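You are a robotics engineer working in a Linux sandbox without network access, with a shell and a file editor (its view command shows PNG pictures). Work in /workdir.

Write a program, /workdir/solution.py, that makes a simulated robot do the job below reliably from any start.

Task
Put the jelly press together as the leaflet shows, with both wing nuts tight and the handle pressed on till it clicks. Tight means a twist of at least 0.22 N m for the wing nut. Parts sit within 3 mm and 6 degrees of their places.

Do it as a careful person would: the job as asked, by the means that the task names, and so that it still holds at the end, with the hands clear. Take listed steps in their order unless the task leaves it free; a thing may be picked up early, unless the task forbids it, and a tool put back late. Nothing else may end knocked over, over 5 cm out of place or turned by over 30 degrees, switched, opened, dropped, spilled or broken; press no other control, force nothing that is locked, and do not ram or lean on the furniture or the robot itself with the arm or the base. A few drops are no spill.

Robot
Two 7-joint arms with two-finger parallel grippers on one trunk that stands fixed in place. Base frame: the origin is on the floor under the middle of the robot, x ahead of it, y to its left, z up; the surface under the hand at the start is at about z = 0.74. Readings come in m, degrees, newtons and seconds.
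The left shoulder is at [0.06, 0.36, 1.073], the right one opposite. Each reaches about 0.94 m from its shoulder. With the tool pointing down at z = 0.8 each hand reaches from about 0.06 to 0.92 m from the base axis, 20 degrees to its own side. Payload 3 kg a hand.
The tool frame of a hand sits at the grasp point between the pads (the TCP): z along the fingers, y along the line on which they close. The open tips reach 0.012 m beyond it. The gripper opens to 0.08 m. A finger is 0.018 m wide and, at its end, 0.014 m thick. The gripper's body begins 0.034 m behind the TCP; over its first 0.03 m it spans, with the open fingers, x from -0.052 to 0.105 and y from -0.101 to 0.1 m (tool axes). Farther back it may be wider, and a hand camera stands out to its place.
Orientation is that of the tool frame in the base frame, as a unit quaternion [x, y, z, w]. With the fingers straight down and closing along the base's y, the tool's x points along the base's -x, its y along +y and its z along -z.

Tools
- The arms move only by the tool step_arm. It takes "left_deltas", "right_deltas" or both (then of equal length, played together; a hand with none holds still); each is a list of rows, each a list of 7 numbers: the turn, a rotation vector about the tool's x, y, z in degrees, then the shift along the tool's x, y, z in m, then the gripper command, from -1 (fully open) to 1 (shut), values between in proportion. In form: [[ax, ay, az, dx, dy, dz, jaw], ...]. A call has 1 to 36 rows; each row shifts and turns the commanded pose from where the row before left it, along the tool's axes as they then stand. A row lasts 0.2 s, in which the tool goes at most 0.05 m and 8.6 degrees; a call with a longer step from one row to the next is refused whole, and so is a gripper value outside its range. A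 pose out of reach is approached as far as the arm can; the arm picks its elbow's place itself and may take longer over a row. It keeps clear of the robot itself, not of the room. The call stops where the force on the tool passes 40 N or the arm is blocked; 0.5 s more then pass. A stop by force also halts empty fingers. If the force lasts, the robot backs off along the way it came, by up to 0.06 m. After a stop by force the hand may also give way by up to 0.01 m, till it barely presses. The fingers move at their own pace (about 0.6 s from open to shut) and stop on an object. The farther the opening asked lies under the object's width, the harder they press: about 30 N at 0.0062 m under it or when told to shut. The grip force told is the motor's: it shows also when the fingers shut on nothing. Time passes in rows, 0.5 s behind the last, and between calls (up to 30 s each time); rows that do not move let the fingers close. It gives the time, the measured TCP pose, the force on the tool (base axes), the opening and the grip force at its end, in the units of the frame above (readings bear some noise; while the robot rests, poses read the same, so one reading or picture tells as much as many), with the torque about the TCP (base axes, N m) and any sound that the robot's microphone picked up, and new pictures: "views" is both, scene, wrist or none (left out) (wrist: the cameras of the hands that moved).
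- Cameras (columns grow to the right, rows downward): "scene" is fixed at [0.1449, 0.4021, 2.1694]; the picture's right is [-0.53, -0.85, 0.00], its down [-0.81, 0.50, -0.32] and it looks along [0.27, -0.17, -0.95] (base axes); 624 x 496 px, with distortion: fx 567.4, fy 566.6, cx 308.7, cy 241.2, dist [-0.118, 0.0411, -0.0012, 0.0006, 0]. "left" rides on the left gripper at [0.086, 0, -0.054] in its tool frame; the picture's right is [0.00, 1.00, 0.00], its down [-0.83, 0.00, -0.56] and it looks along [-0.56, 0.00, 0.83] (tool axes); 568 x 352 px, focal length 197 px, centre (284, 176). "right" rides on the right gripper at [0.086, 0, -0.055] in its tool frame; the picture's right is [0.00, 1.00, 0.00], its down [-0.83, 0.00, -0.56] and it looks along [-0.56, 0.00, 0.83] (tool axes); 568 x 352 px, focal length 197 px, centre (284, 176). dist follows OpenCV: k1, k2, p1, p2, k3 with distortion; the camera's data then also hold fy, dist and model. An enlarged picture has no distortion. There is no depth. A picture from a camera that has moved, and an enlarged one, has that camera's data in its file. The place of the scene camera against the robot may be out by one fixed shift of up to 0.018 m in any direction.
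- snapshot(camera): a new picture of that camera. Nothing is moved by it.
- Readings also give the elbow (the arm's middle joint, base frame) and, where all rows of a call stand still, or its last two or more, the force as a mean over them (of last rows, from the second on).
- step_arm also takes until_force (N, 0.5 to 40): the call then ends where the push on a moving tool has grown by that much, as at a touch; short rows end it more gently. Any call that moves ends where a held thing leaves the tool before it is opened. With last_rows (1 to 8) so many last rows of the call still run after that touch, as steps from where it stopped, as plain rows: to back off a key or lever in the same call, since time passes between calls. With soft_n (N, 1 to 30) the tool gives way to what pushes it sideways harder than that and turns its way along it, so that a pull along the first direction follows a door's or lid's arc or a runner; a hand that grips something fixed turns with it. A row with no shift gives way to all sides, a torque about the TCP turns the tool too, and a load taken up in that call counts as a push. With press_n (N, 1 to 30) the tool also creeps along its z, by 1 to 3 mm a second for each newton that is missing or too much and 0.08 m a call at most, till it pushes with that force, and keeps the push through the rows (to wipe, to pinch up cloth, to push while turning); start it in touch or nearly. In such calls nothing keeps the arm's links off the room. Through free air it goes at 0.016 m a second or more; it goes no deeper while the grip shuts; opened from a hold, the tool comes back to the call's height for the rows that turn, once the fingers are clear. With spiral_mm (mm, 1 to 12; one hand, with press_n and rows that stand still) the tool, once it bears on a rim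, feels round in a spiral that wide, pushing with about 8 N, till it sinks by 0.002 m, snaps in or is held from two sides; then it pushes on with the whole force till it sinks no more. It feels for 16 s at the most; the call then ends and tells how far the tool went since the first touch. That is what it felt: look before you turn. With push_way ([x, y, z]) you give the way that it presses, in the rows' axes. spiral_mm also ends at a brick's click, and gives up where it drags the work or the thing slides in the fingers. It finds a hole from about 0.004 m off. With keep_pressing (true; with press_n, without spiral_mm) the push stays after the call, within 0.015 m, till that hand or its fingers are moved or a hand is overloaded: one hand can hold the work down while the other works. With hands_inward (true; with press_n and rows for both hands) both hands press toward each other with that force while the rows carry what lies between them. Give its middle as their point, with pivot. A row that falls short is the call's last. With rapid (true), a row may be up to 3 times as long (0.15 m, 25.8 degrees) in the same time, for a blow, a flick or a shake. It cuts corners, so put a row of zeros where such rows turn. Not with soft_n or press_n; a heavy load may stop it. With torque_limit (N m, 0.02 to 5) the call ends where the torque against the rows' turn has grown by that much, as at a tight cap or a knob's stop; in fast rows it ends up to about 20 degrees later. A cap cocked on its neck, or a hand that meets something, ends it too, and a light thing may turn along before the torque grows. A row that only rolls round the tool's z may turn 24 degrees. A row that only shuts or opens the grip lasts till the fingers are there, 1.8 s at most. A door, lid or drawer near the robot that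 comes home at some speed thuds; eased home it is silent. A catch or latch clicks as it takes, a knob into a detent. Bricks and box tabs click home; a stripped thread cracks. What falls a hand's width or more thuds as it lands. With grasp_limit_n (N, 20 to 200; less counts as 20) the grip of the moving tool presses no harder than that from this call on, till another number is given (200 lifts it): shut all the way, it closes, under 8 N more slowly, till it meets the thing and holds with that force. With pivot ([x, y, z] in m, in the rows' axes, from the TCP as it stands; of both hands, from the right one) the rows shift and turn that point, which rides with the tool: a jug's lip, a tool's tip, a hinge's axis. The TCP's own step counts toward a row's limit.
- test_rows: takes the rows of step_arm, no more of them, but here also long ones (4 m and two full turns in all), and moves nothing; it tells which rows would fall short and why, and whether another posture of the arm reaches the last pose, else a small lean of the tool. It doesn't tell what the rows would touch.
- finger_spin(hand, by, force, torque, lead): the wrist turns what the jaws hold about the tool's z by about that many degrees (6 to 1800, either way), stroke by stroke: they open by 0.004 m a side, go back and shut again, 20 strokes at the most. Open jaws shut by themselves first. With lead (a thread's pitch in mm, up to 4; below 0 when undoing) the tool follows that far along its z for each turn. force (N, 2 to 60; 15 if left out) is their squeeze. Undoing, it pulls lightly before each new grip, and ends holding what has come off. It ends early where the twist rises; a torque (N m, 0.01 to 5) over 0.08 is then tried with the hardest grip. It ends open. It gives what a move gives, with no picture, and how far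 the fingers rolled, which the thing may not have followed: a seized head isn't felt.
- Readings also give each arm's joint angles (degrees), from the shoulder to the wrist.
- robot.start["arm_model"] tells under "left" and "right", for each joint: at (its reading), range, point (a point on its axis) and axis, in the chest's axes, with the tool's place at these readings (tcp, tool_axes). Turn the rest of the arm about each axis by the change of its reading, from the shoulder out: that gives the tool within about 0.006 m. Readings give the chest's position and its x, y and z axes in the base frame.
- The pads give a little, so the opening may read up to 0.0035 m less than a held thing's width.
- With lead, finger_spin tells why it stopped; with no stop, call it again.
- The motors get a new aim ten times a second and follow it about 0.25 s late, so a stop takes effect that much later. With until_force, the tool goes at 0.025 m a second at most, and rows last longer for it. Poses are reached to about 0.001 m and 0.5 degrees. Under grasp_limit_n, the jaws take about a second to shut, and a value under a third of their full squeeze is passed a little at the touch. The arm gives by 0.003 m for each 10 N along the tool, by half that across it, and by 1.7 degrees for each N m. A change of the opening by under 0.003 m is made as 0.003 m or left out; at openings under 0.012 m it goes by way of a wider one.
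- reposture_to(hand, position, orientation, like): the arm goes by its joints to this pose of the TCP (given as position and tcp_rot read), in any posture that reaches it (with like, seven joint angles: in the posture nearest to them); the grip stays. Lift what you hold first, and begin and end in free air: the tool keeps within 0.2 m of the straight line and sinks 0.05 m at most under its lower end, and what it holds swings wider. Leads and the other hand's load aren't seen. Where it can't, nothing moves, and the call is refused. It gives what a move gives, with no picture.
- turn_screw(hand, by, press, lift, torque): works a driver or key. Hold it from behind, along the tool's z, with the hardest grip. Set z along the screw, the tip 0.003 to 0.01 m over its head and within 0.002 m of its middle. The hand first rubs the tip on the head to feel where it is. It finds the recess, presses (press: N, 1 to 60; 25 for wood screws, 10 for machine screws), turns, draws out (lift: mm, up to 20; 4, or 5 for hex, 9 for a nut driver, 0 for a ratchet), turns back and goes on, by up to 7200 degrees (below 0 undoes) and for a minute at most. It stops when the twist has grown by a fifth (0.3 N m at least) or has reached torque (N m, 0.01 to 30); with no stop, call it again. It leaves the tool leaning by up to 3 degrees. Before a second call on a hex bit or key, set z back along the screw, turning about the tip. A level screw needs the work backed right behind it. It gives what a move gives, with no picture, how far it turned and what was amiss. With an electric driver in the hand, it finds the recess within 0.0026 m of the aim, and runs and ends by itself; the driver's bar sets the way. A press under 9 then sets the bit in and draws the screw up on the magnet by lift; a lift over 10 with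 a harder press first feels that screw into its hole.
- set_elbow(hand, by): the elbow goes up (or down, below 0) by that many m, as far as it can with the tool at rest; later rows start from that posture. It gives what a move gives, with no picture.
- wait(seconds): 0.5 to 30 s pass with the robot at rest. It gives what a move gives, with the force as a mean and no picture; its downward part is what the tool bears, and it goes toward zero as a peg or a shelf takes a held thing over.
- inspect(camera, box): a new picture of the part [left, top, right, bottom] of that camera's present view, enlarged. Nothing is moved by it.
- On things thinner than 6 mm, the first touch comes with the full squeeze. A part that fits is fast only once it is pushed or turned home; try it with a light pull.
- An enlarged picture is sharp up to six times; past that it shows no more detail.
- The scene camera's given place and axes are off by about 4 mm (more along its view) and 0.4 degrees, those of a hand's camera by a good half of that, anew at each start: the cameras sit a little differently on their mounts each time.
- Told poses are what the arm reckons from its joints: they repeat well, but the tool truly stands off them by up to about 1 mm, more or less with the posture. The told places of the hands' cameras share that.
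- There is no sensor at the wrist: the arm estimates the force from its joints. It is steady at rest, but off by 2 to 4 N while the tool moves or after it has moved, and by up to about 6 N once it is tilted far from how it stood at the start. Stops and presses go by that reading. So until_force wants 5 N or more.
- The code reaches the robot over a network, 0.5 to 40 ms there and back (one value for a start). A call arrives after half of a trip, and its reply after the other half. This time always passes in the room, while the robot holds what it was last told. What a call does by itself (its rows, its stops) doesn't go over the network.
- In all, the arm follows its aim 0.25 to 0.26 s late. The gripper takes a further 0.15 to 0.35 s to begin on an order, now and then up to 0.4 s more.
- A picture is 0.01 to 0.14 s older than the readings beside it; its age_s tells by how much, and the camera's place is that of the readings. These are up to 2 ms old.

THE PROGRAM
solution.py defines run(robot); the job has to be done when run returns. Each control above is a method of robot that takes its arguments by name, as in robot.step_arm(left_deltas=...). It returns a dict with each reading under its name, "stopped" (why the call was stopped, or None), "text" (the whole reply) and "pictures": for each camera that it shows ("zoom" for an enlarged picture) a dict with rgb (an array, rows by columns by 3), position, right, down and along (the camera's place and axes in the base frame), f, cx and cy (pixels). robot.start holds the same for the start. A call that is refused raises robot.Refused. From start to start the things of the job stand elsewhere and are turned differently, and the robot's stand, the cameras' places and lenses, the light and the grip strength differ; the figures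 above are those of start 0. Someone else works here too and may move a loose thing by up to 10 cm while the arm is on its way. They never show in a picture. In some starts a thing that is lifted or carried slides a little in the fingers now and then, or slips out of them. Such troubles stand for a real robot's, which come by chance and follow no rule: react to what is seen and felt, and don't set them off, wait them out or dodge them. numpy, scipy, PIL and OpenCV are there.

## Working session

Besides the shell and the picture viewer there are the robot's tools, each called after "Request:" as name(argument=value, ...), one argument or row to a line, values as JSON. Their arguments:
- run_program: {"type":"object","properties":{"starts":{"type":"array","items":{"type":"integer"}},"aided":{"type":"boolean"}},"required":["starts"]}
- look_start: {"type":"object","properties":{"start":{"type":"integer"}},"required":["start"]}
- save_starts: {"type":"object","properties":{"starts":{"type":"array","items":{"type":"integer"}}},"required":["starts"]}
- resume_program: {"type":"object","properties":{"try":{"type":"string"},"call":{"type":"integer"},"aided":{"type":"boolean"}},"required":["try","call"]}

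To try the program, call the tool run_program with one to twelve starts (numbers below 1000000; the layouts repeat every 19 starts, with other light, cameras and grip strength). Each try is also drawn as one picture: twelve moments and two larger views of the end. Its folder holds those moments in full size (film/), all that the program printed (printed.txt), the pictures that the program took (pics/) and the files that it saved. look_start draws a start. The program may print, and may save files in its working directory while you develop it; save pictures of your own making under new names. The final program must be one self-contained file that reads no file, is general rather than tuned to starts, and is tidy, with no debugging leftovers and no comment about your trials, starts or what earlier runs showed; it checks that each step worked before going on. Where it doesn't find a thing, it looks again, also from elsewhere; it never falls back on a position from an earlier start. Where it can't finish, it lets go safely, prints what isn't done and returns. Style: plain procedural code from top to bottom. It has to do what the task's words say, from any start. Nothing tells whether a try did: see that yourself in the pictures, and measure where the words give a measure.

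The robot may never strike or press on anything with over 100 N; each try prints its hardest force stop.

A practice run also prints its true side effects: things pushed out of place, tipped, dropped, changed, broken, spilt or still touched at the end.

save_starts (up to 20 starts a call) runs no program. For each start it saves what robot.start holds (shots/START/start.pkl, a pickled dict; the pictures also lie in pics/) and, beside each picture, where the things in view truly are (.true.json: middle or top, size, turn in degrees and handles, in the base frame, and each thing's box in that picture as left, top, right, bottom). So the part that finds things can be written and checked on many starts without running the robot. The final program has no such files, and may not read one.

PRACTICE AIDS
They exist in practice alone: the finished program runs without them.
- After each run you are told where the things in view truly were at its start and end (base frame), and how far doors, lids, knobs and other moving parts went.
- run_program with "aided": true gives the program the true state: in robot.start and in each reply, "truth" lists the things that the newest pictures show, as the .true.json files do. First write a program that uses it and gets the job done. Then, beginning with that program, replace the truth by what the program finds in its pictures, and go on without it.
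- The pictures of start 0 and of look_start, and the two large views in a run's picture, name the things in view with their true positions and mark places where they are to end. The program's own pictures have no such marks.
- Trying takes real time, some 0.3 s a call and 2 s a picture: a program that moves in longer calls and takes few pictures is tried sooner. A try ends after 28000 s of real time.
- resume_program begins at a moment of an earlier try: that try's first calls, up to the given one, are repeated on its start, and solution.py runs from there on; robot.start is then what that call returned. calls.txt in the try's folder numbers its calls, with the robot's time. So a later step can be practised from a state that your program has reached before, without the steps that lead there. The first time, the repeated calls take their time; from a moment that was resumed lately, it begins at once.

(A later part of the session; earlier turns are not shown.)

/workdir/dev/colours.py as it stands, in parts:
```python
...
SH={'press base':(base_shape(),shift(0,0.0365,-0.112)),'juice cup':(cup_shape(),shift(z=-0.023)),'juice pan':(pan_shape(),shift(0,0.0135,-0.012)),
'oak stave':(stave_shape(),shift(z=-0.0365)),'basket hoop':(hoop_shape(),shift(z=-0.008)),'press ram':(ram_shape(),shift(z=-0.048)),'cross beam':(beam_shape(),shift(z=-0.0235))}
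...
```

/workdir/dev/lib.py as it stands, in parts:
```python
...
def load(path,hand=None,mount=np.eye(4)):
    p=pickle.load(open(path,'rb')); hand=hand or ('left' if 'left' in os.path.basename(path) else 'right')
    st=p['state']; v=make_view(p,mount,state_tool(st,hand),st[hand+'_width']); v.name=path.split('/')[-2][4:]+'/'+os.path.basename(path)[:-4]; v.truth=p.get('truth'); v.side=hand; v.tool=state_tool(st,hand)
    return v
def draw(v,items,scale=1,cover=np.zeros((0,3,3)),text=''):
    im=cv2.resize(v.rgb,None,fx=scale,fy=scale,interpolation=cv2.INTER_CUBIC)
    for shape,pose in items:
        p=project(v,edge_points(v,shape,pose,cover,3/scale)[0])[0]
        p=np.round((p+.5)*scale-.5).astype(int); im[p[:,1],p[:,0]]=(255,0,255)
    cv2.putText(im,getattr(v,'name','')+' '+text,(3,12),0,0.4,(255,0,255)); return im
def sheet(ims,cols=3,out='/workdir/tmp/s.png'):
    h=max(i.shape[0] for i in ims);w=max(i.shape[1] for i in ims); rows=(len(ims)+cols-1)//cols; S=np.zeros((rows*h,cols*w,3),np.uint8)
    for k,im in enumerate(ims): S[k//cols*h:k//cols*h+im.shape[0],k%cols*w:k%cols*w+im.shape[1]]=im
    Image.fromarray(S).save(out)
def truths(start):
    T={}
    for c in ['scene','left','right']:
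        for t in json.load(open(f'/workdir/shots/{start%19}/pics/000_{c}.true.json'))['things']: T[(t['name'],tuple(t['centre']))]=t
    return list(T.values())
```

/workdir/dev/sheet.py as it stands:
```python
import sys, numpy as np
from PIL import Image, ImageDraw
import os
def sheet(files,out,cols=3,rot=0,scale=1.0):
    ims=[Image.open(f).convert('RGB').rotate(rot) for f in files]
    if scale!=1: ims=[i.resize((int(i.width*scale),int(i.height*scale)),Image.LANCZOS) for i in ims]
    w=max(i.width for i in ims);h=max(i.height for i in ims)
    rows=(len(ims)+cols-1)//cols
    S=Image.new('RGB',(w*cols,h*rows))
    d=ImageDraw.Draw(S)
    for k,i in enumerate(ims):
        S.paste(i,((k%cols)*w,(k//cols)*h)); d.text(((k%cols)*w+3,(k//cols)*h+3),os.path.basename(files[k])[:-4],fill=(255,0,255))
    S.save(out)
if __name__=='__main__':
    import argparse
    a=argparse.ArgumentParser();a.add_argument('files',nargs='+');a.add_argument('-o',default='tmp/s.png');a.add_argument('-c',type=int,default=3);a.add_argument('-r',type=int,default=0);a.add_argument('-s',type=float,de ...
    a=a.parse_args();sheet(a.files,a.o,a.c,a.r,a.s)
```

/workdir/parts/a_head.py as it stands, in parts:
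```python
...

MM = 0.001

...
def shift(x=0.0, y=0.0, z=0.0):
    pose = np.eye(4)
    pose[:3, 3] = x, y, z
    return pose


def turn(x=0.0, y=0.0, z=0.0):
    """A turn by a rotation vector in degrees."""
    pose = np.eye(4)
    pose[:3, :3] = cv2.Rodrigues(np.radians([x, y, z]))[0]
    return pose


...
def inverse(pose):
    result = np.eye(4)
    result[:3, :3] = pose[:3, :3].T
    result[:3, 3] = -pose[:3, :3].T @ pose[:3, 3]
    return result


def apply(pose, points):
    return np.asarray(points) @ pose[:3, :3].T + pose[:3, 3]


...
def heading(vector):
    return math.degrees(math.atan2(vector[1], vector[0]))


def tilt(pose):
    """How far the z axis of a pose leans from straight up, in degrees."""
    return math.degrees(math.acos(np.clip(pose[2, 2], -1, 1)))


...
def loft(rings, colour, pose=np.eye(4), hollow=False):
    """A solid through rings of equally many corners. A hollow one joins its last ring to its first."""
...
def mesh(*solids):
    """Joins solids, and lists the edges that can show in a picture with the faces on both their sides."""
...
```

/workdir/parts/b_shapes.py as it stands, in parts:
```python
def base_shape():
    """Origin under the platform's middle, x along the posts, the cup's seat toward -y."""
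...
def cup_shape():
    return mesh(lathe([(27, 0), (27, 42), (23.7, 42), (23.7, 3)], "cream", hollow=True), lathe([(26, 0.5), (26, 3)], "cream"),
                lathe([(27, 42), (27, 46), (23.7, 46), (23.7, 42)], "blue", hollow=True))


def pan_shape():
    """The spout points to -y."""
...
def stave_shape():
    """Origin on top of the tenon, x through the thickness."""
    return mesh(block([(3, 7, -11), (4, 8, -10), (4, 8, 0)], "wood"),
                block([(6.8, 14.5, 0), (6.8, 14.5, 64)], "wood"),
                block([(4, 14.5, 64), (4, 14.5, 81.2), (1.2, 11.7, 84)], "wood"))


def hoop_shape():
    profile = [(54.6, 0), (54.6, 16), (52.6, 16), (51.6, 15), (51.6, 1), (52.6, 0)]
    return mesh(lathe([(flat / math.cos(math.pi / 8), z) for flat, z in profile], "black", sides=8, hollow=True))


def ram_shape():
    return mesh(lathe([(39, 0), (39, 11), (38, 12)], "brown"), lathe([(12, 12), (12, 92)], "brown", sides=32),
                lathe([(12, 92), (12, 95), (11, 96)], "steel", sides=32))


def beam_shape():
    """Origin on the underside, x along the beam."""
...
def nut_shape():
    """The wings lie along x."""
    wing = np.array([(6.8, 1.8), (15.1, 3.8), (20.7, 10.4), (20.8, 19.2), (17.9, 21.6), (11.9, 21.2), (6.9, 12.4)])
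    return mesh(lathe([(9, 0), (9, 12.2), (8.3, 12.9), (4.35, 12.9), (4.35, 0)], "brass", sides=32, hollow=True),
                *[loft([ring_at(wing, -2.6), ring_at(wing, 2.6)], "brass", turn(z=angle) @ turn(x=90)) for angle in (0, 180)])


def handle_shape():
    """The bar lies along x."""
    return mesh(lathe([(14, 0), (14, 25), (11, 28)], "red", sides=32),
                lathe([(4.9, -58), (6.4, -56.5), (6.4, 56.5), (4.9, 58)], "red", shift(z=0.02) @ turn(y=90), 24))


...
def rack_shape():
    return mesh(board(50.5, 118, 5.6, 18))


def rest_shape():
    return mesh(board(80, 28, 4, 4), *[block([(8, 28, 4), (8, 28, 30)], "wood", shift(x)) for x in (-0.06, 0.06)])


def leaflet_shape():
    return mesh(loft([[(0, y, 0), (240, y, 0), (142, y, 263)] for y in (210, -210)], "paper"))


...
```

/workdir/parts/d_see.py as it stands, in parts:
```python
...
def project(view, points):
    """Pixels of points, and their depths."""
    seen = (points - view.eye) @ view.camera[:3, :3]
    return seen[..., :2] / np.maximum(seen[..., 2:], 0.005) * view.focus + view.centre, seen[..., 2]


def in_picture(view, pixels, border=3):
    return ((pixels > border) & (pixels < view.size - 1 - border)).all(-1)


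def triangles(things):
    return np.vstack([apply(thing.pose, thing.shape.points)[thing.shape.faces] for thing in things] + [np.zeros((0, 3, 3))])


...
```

```bash
cd /workdir; cat > parts/e_find.py <<'E'


# ---------------------------------------------------------------- finding things by their colours

# Logarithms against the table top's colour (red over green, blue over green, brightness): in shade, in light, scatter.
COLOURS = {"table": ((0.02, -0.07, -0.65), (-0.02, 0.03, 0.25), 0.03),
           "green": ((-0.30, -0.06, -1.20), (-0.50, -0.04, -0.55), 0.10),
           "grey": ((-0.05, 0.06, -1.00), (-0.05, 0.11, -0.15), 0.035),
           "paper": ((-0.04, 0.08, -0.05), (-0.04, 0.13, 0.40), 0.035),
           "blue": ((-0.20, 0.42, -0.60), (-0.07, 0.22, -0.35), 0.06),
           "wood": ((0.26, -0.38, -0.90), (0.11, -0.17, 0.10), 0.05),
           "black": ((0.05, -0.13, -1.90), (0.01, -0.05, -0.85), 0.07),
           "brown": ((0.30, -0.21, -1.30), (0.25, -0.14, -0.40), 0.05),
           "brass": ((0.24, -0.85, -1.20), (0.10, -0.42, -0.30), 0.08),
           "red": ((0.85, 0.01, -0.80), (0.40, 0.00, -0.45), 0.08)}


def on_level(view, pixels, height):
    """Where the rays through some pixels meet a level plane."""
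    rays = np.c_[(np.reshape(pixels, (-1, 2)) - view.centre) / view.focus, np.ones(np.size(pixels) // 2)] @ view.camera[:3, :3].T
    return view.eye + rays * (height - view.eye[2]) / np.minimum(rays[:, 2:], -0.05)


def table_colour(view):
    """The commonest colour of what lies ahead of the robot at the table's height."""
    grid = np.mgrid[0.45:0.8:0.01, -0.5:0.5:0.01].reshape(2, -1).T
    pixels = project(view, np.c_[grid, np.full(len(grid), TABLE)])[0]
    columns, rows = pixels[in_picture(view, pixels)].astype(int).T
    return np.median(view.smooth[rows, columns], 0)


def colour_odds(view, white):
    """For each colour, how likely each pixel shows it."""
    logs = np.log((view.rgb + np.float32(20)) / (white + 20))
    tones = np.dstack([logs[..., 0] - logs[..., 1], logs[..., 2] - logs[..., 1], logs.mean(2) / 4])
    odds = {}
    for name, (shade, light, scatter) in COLOURS.items():
        shade, light = np.float32([shade, light]) * np.float32([1, 1, 0.25])
        share = np.clip((tones - shade) @ (light - shade) / np.sum((light - shade) ** 2), 0, 1)
        odds[name] = np.exp(-0.5 * np.sum((tones - shade - share[..., None] * (light - shade)) ** 2, 2) / scatter ** 2)
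    total = sum(odds.values()) + 0.02
    return {name: odd / total for name, odd in odds.items()}


def table_outline(view):
    """Corners of the stretch of table top that a picture shows."""
    mask = cv2.morphologyEx((view.odds["table"] > 0.6).astype(np.uint8), cv2.MORPH_OPEN, np.ones((7, 7)))
    patches = cv2.findContours(mask, cv2.RETR_EXTERNAL, cv2.CHAIN_APPROX_SIMPLE)[0]
    return on_level(view, cv2.convexHull(max(patches, key=cv2.contourArea)), TABLE)[:, :2]


def paint(view, cover, values=None):
    """A picture of triangles with their values, the near ones on top."""
    canvas = np.zeros(view.size[::-1], np.uint8)
    pixels, depths = project(view, cover)
    shown = np.nonzero((np.linalg.det(cover - view.eye) < 0) & (depths > 0.005).all(1))[0]
    corners = np.round(pixels * 16).astype(np.int32)
    for k in shown[np.argsort(-depths[shown].mean(1))]:
        cv2.fillConvexPoly(canvas, corners[k], 1 if values is None else int(values[k]), cv2.LINE_8, 4)
    return canvas


def patch_and_border(view, shape, pose, colour):
    """The pixels that a shape's colour should fill, and a band round them."""
    patch = paint(view, apply(pose, shape.points)[shape.faces], shape.colours == colour)
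    return patch > 0, cv2.dilate(patch, np.ones((9, 9))) > patch


def likeness(view, shape, pose, colour, cover):
    """How much more of its colour the picture has on a shape than beside it, and the share of it that is in sight."""
    patch, border = patch_and_border(view, shape, pose, colour)
    if not patch.any():
        return 0.0, 0.0
    sight = in_picture(view, project(view, apply(pose, shape.points))[0]).mean()
    nearer = np.linalg.norm(cover.mean(1) - view.eye, axis=1) < np.linalg.norm(pose[:3, 3] - view.eye)
    free = paint(view, np.vstack([cover[nearer], view.hand])) == 0
    odds = view.odds[colour]
    inside, beside = (odds[mask & free].sum() / ((mask & free).sum() + 1) for mask in (patch, border))
    return inside - beside, sight * (patch & free).sum() / patch.sum()


def guesses(view, odds, shape, kind):
    """Scores and poses of the ways in which a shape could lie on the table to give the patches of its colour."""
    mask = cv2.morphologyEx((odds > 0.4).astype(np.uint8), cv2.MORPH_CLOSE, np.ones((5, 5)))
    _, _, stats, centres = cv2.connectedComponentsWithStats(mask)
    keyed = shape.colours == kind.colour
    middle = np.average(shape.points[shape.faces[keyed]].mean(1), 0, shape.areas[keyed])
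    padded, found = np.pad(odds, 100), []
    for blob in 1 + np.argsort(-stats[1:, cv2.CC_STAT_AREA])[:4]:
        for rest, yaws in kind.rests:
            for yaw in yaws:
                pose = turn(z=yaw) @ rest
                offset = apply(pose, middle)
                place = on_level(view, centres[blob], TABLE + offset[2])[0]
                pose = shift(*(place - offset)) @ pose
                patch, border = patch_and_border(view, shape, pose, kind.colour)
                if not 0.2 * patch.sum() < stats[blob, cv2.CC_STAT_AREA] or not patch.any():
                    break
                left, top, width, height = cv2.boundingRect(border.astype(np.uint8))
                kernel = (patch / patch.sum() - border / border.sum())[top:top + height, left:left + width]
                reach = int(np.clip(stats[blob, 2:4].max() / 2, 6, 100))
                window = padded[100 + top - reach:100 + top + height + reach, 100 + left - reach:100 + left + width + reach]
                _, score, _, best = cv2.minMaxLoc(cv2.matchTemplate(window, kernel.astype(np.float32), cv2.TM_CCORR))
                found.append((score, shift(*(on_level(view, centres[blob] + best - reach, place[2])[0] - place)) @ pose))
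    return found


def search(views, shape, kind, others, outline):
    """The pose on the table that fits the pictures best, apart from the other things, or None."""
    cover, found = triangles(others), []
    for view in views:
        known = cv2.dilate(paint(view, np.vstack([cover, view.hand])), np.ones((5, 5)))
        room = np.zeros_like(known)
        walls = np.vstack([np.c_[outline, np.full(len(outline), TABLE + rise)] for rise in (0, 0.26 if kind.name == "leaflet" else 0)])
        cv2.fillConvexPoly(room, cv2.convexHull(project(view, walls)[0].astype(np.int32)), 1)
        odds = np.float32(view.odds[kind.colour] * (room > known))
        found += sorted(guesses(view, odds, shape, kind), key=lambda guess: -guess[0])[:3]
    best, best_score = None, 0.6
    for score, pose in sorted(found, key=lambda guess: -guess[0])[:6]:
        for error in (0.008, 0.003):
            pose, support = fit(views, shape, pose, cover, [0.02, 0.02, *kind.play, 10], error)
        scores, sights = np.array([likeness(view, shape, pose, kind.colour, cover) for view in views]).T
        score = support + scores @ sights / (sights.sum() + 0.2)
        if score > best_score:
            best, best_score = pose, score
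    search.score = best_score
    return best
E
cat > parts/f_kinds.py <<'E'


# ---------------------------------------------------------------- the things

def make_kind(name, shape, colour, rests, play=(0.0005, 0.1, 0.1)):
    return SimpleNamespace(name=name, shape=shape, colour=colour, rests=rests, play=play)


def make_kinds():
    level, half, whole = np.eye(4), range(0, 180, 10), range(0, 360, 10)
    def aside(height, angle=90):
        return shift(z=height * MM) @ turn(x=angle)
    kinds = [make_kind("leaflet", leaflet_shape(), "paper", [(level, range(-30, 31, 6))]),
             make_kind("base", base_shape(), "green", [(level, whole)]),
             make_kind("rack", rack_shape(), "wood", [(level, half)]),
             make_kind("pan", pan_shape(), "grey", [(level, whole)]),
             make_kind("beam", beam_shape(), "green", [(shift(z=0.018), half), (shift(z=0.030), half), (aside(17), whole)], (0.004, 5, 5)),
             make_kind("rest", rest_shape(), "wood", [(level, half)]),
             make_kind("ram", ram_shape(), "brown", [(level, [0]), (aside(37, 108), whole)]),
             make_kind("hoop", hoop_shape(), "black", [(level, range(0, 45, 9))]),
             make_kind("cup", cup_shape(), "blue", [(level, [0]), (aside(27), whole)]),
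             make_kind("handle", handle_shape(), "red", [(level, half)]),
             make_kind("nut", nut_shape(), "brass", [(aside(9), whole), (level, half)]),
             make_kind("stave", stave_shape(), "wood", [(shift(z=0.0068) @ turn(y=90), whole), (aside(14.5), whole)])]
    return {kind.name: kind for kind in kinds}
E
sed -i 's/^MM = 0.001/MM = 0.001\nTABLE = 0.74/' parts/a_head.py
cat > dev/t5.py <<'E'
from lib import *
from colours import SH
K=make_kinds(); ims=[]
N={'press base':'base','juice cup':'cup','juice pan':'pan','basket hoop':'hoop','press ram':'ram','cross beam':'beam','wing nut':'nut','press handle':'handle'}
SH['wing nut']=(None,shift(z=-0.011)); SH['press handle']=(None,shift(z=-0.014))
for s in map(int,sys.argv[1:]):
    r=glob.glob(f'/workdir/runs/01[23]_start{s}')[0]
    V=[load(f) for f in sorted(glob.glob(r+'/v_*.pkl'))]
    for v in V: v.odds=colour_odds(v,table_colour(v))
    outline=cv2.convexHull(np.vstack([table_outline(v) for v in V]).astype(np.float32))[:,0]
    print('start',s,outline.min(0).round(2),outline.max(0).round(2))
    things=[]; tr=truths(s); out=[]
    for n in 'leaflet base rack pan beam rest ram hoop cup handle nut nut'.split():
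        t=time.time(); k=K[n]; shape=k.shape
        if n=='rack':
            st=K['stave'].shape; shape=mesh((shape.points,shape.faces,'wood'),*[(apply(shift(x,y,0.018),st.points),st.faces,'wood') for x in(-.03,.03) for y in(-.093,-.031,.031,.093)])
        P=search(V,shape,k,things,outline)
        if P is None: out.append(f'{n} MISSING'); continue
        things.append(SimpleNamespace(shape=shape,pose=P))
        e=[(np.linalg.norm(apply(P@inverse(SH[x['name']][1]),[0,0,0])-x['centre'])*1e3,x['yaw'],x['tilt']) for x in tr if N.get(x['name'])==n]
        e=min(e) if e else None
        out.append(f"{n} {search.score:.2f} {time.time()-t:.0f}s"+(f" e={e[0]:.0f} dy={(heading(P[:,0])-e[1]+90)%180-90:.0f} t={tilt(P)-e[2]:.0f}" if e else ''))
    print(' | '.join(out))
    ims+=[draw(v,[(t.shape,t.pose) for t in things],1.6) for v in (V[0],V[2])]
sheet(ims,2)
E
cd dev; python t5.py 0 4 14
```

```text
start 0 [ 0.42 -0.55] [1.16 0.85]
leaflet 0.91 1s | base 1.70 2s e=2 dy=0 t=0 | rack 1.60 1s | pan 1.43 2s e=2 dy=0 t=0 | beam 1.52 2s e=4 dy=-1 t=2 | rest 1.45 1s | ram 1.67 1s e=1 dy=-81 t=0 | hoop 1.47 1s e=3 dy=-45 t=0 | cup 1.56 1s e=1 dy=59 t=0 | handle 1.65 1s | nut 1.32 2s e=5 dy=-2 t=-90 | nut 1.24 1s e=4 dy=17 t=-0
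start 4 [ 0.36 -0.6 ] [1.12 0.81]
leaflet 1.47 0s | base 1.69 3s e=2 dy=-0 t=0 | rack 1.58 1s | pan 1.50 2s e=4 dy=-1 t=0 | beam 1.61 1s e=5 dy=-0 t=-4 | rest 1.66 1s | ram 1.67 1s e=5 dy=76 t=0 | hoop 1.51 1s e=2 dy=-89 t=0 | cup 1.43 2s e=4 dy=56 t=0 | handle 1.68 1s | nut 1.41 1s e=3 dy=6 t=-0 | nut 1.32 2s e=5 dy=-11 t=-0
start 14 [ 0.27 -0.62] [1.02 0.8 ]
leaflet 0.88 0s | base 1.67 2s e=2 dy=-0 t=0 | rack 1.50 1s | pan 1.45 2s e=2 dy=0 t=0 | beam 1.56 1s e=5 dy=1 t=-4 | rest 1.60 1s | ram 1.55 1s e=1 dy=83 t=0 | hoop 1.52 1s e=4 dy=0 t=0 | cup 1.49 1s e=3 dy=-82 t=0 | handle 1.69 1s | nut 1.24 2s e=1 dy=-2 t=-0 | nut 1.22 2s e=4 dy=5 t=-0
```

View /workdir/tmp/s.png

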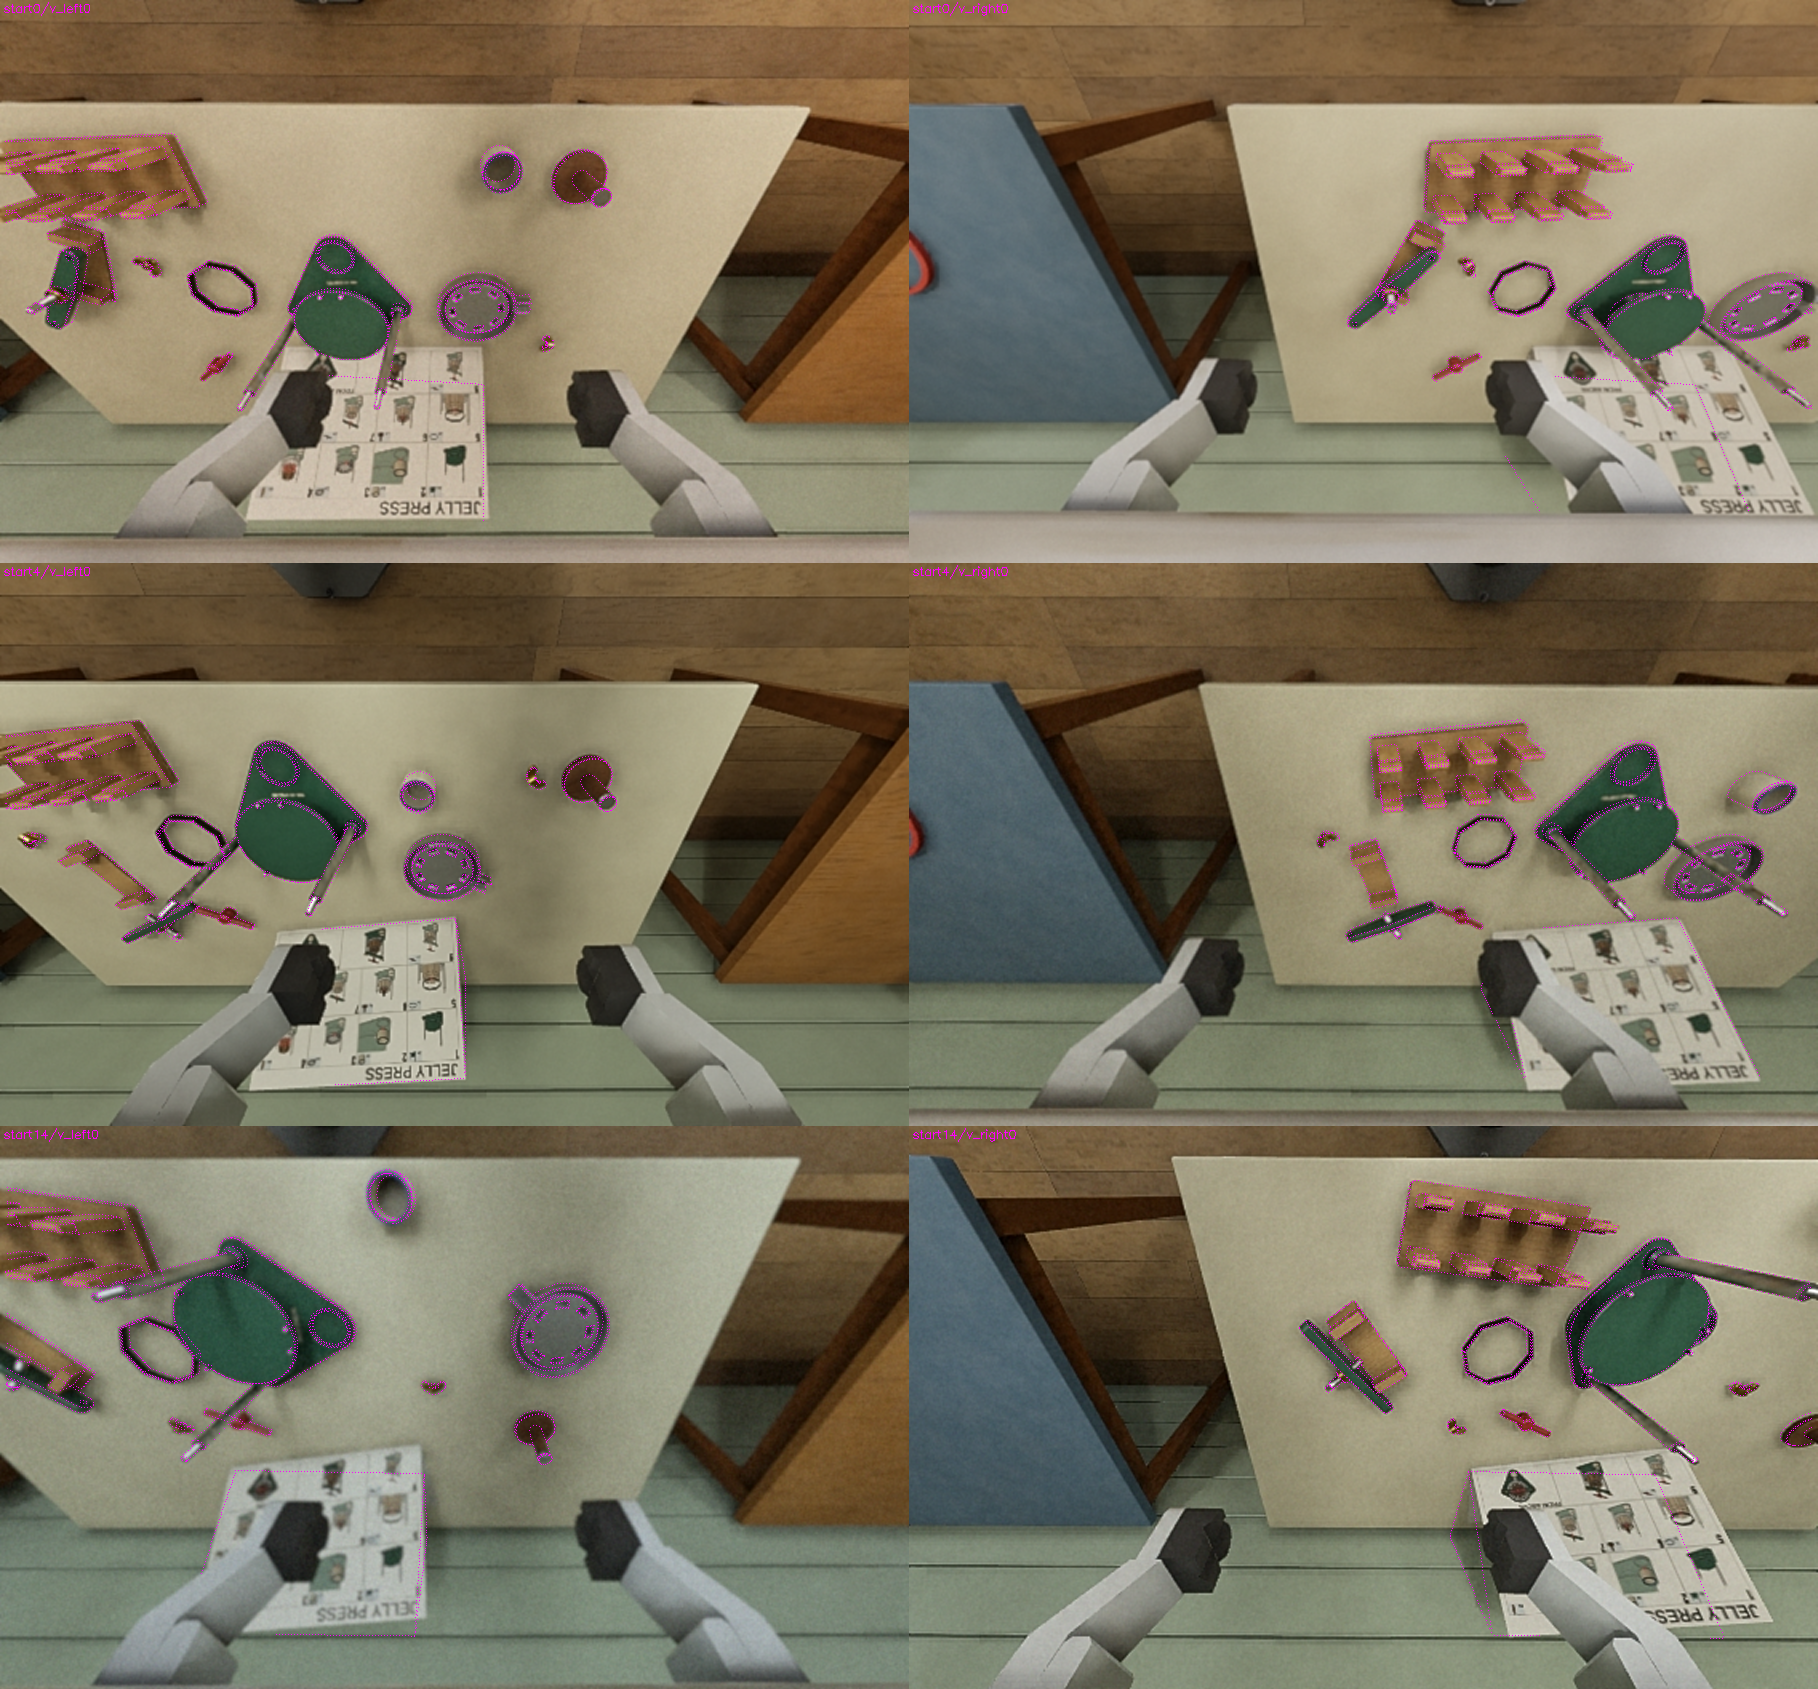

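```bash
cd /workdir; python - <<'E'
s=open('parts/b_shapes.py').read()
s=s.replace('''    return mesh(loft([[(0, y, 0), (240, y, 0), (142, y, 263)] for y in (210, -210)], "paper"))''','''    """A tent card that faces -x, with the origin in the middle of its front edge."""
    return mesh(loft([[(142 * up, -210, 263 * up), (241 - 98 * up, -210, 263 * up), (241 - 98 * up, 210, 263 * up),
                       (142 * up, 210, 263 * up)] for up in np.linspace(0, 1, 9)], "paper"))''')
open('parts/b_shapes.py','w').write(s)
s=open('parts/e_find.py').read()
a=s.index('def guesses(')
s=s[:a]+'''def slide(view, odds, shape, colour, pose, reach):
    """Slides a shape over the table by up to reach pixels to where it matches its colour best. Gives score and pose."""
    patch, border = patch_and_border(view, shape, pose, colour)
    if not patch.any():
        return 0.0, pose
    left, top, width, height = cv2.boundingRect(border.astype(np.uint8))
    kernel = np.float32(patch / patch.sum() - border / (border.sum() + 1))[top:top + height, left:left + width]
    window = np.pad(odds, reach, constant_values=0.3)[top:top + height + 2 * reach, left:left + width + 2 * reach]
    _, score, _, best = cv2.minMaxLoc(cv2.matchTemplate(window, kernel, cv2.TM_CCORR))
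    middle = np.array([left + width / 2, top + height / 2])
    before, after = on_level(view, [middle, middle + best - reach], apply(pose, shape.points)[:, 2].mean())
    return score, shift(*(after - before)) @ pose


def guesses(view, odds, shape, kind):
    """Scores and poses of the ways in which a shape could lie on the table to give the patches of its colour."""
    mask = cv2.morphologyEx((odds > 0.4).astype(np.uint8), cv2.MORPH_CLOSE, np.ones((5, 5)))
    _, _, stats, centres = cv2.connectedComponentsWithStats(mask)
    keyed = shape.colours == kind.colour
    middle = np.average(shape.points[shape.faces[keyed]].mean(1), 0, shape.areas[keyed])
    found = []
    for blob in 1 + np.argsort(-stats[1:, cv2.CC_STAT_AREA])[:4]:
        for rest, yaws in kind.rests:
            poses = [turn(z=yaw) @ rest for yaw in yaws]
            poses = [shift(*(on_level(view, centres[blob], TABLE + apply(pose, middle)[2])[0] - apply(pose, middle))) @ pose
                     for pose in poses]
            if 0 < patch_and_border(view, shape, poses[0], kind.colour)[0].sum() < 6 * stats[blob, cv2.CC_STAT_AREA]:
                reach = int(np.clip(stats[blob, 2:4].max() / 2, 6, 60))
                found += [slide(view, odds, shape, kind.colour, pose, reach) for pose in poses]
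    found = sorted(found, key=lambda guess: -guess[0])[:8]
    for _ in range(2):
        found = [slide(view, odds, shape, kind.colour, pose, 15) for _, pose in found]
    return sorted(found, key=lambda guess: -guess[0])[:3]


def search(views, shape, kind, others, outline, hunches=()):
    """The pose that fits the pictures best, on the table apart from the other things or near a hunch, and its score."""
    cover, found = triangles(others), []
    for view in views:
        room = np.zeros(view.size[::-1], np.uint8)
        heights = TABLE, TABLE + (0.26 if kind.name == "leaflet" else 0)
        corners, depths = project(view, np.vstack([np.c_[outline, np.full(len(outline), height)] for height in heights]))
        cv2.fillConvexPoly(room, cv2.convexHull(corners.astype(np.int32)), 1)
        odds = view.odds[kind.colour] * (room if (depths > 0.05).all() else 1)
        known = cv2.dilate(paint(view, np.vstack([cover, view.hand])), np.ones((5, 5)))
        found += guesses(view, np.float32(np.where(known, 0.3, odds)), shape, kind)
    best, best_score = None, 0.0
    for pose in [*hunches] + [pose for _, pose in sorted(found, key=lambda guess: -guess[0])[:6]]:
        for error in (0.006, 0.002):
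            pose, support = fit(views, shape, pose, cover, [0.02, 0.02, *kind.play, 10], error)
        scores, sights = np.array([likeness(view, shape, pose, kind.colour, cover) for view in views]).T
        score = support + scores @ sights / (sights.sum() + 0.05)
        if score > best_score:
            best, best_score = pose, score
    return best, best_score
'''
open('parts/e_find.py','w').write(s)
s=open('dev/t5.py').read()
s=s.replace("P=search(V","P,sc=search(V").replace("search.score","sc")
open('dev/t5.py','w').write(s)
E
cd dev; python t5.py 0 14 2 6 9 12 16 17 | cut -c1-420
```

```text
start 0 [ 0.42 -0.55] [1.16 0.85]
leaflet 1.34 1s | base 1.74 3s e=2 dy=0 t=0 | rack 1.63 2s | pan 1.45 2s e=2 dy=1 t=0 | beam 1.53 2s e=4 dy=-1 t=1 | rest 1.48 1s | ram 1.70 1s e=1 dy=-79 t=0 | hoop 1.49 2s e=3 dy=-45 t=0 | cup 1.59 2s e=1 dy=59 t=0 | handle 1.67 1s | nut 1.33 2s e=5 dy=-6 t=-90 | nut 1.25 2s e=4 dy=21 t=-0
start 14 [ 0.27 -0.62] [1.02 0.8 ]
leaflet 1.31 1s | base 1.70 5s e=2 dy=-0 t=0 | rack 1.53 2s | pan 1.48 2s e=2 dy=0 t=0 | beam 1.58 2s e=5 dy=1 t=-4 | rest 1.63 1s | ram 1.58 2s e=1 dy=84 t=0 | hoop 1.54 1s e=4 dy=0 t=0 | cup 1.52 1s e=3 dy=-82 t=0 | handle 1.71 1s | nut 1.23 2s e=1 dy=-1 t=-0 | nut 1.22 2s e=4 dy=-2 t=-0
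start 2 [ 0.31 -0.55] [1.06 0.85]
leaflet 0.92 1s | base 1.71 3s e=2 dy=-0 t=0 | rack 1.38 2s | pan 1.51 2s e=2 dy=-0 t=0 | beam 1.60 2s e=4 dy=1 t=2 | rest 1.54 1s | ram 1.56 1s e=3 dy=5 t=0 | hoop 1.43 1s e=4 dy=88 t=0 | cup 1.37 2s e=2 dy=17 t=0 | handle 1.69 2s | nut 1.30 2s e=3 dy=-6 t=0 | nut 1.40 2s e=4 dy=0 t=-0
start 6 [ 0.31 -0.61] [1.08 0.81]
leaflet 0.89 1s | base 1.70 3s e=5 dy=-0 t=0 | rack 1.34 2s | pan 1.49 2s e=6 dy=0 t=0 | beam 1.03 2s e=43 dy=2 t=90 | rest 1.46 1s | ram 1.55 1s e=9 dy=-16 t=0 | hoop 1.44 1s e=4 dy=-90 t=0 | cup 1.32 2s e=7 dy=-63 t=0 | handle 1.71 2s | nut 1.41 2s e=8 dy=0 t=-0 | nut 1.24 2s e=5 dy=-5 t=0
start 9 [ 0.37 -0.6 ] [1.11 0.24]
leaflet 1.08 1s | base 0.98 3s e=71 dy=-32 t=0 | rack 1.66 1s | pan MISSING | beam 1.72 1s e=15 dy=-1 t=-0 | rest 1.58 1s | ram MISSING | hoop 1.43 1s e=2 dy=44 t=0 | cup 0.31 1s e=981 dy=-64 t=90 | handle 1.58 1s | nut 1.44 1s e=2 dy=-3 t=0 | nut MISSING
start 12 [ 0.27 -0.58] [1.03 0.85]
leaflet 1.05 1s | base 1.58 3s e=8 dy=0 t=0 | rack 1.48 2s | pan 1.31 2s e=13 dy=-0 t=0 | beam 1.01 2s e=33 dy=-1 t=82 | rest 1.35 1s | ram 1.47 1s e=14 dy=-59 t=0 | hoop 1.17 1s e=3 dy=-46 t=0 | cup 1.17 2s e=8 dy=-68 t=0 | handle 1.48 1s | nut 1.16 2s e=11 dy=-0 t=0 | nut 1.19 2s e=9 dy=-2 t=0
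start 16 [ 0.32 -0.71] [1.07 0.71]
leaflet 0.71 1s | base 1.72 3s e=2 dy=-0 t=0 | rack 1.49 2s | pan 1.54 2s e=1 dy=-1 t=0 | beam 1.39 2s e=6 dy=-1 t=3 | rest 0.95 1s | ram 1.70 1s e=1 dy=8 t=0 | hoop 1.30 1s e=2 dy=-88 t=0 | cup 1.47 2s e=1 dy=81 t=0 | handle 1.45 1s | nut 1.33 2s e=1 dy=-26 t=-0 | nut 1.32 2s e=2 dy=-5 t=-0
start 17 [ 0.27 -0.7 ] [1.02 0.71]
leaflet 1.35 1s | base 1.79 3s e=2 dy=-0 t=0 | rack 1.62 2s | pan 1.54 2s e=3 dy=-1 t=0 | beam 1.69 2s e=6 dy=-0 t=-1 | rest 1.72 1s | ram 1.68 1s e=3 dy=48 t=0 | hoop 1.54 1s e=1 dy=90 t=0 | cup 1.56 1s e=3 dy=-73 t=0 | handle 1.74 1s | nut 1.50 2s e=2 dy=0 t=-0 | nut 1.45 2s e=4 dy=5 t=-90
```

```bash
cd /workdir; python dev/sheet.py runs/008_start13/stave_[0-3].png runs/009_start0/held_[01].png runs/009_start0/panel0[34].png runs/009_start0/panel08.png -o tmp/s2.png -c 3
```

```text
(no output)
```

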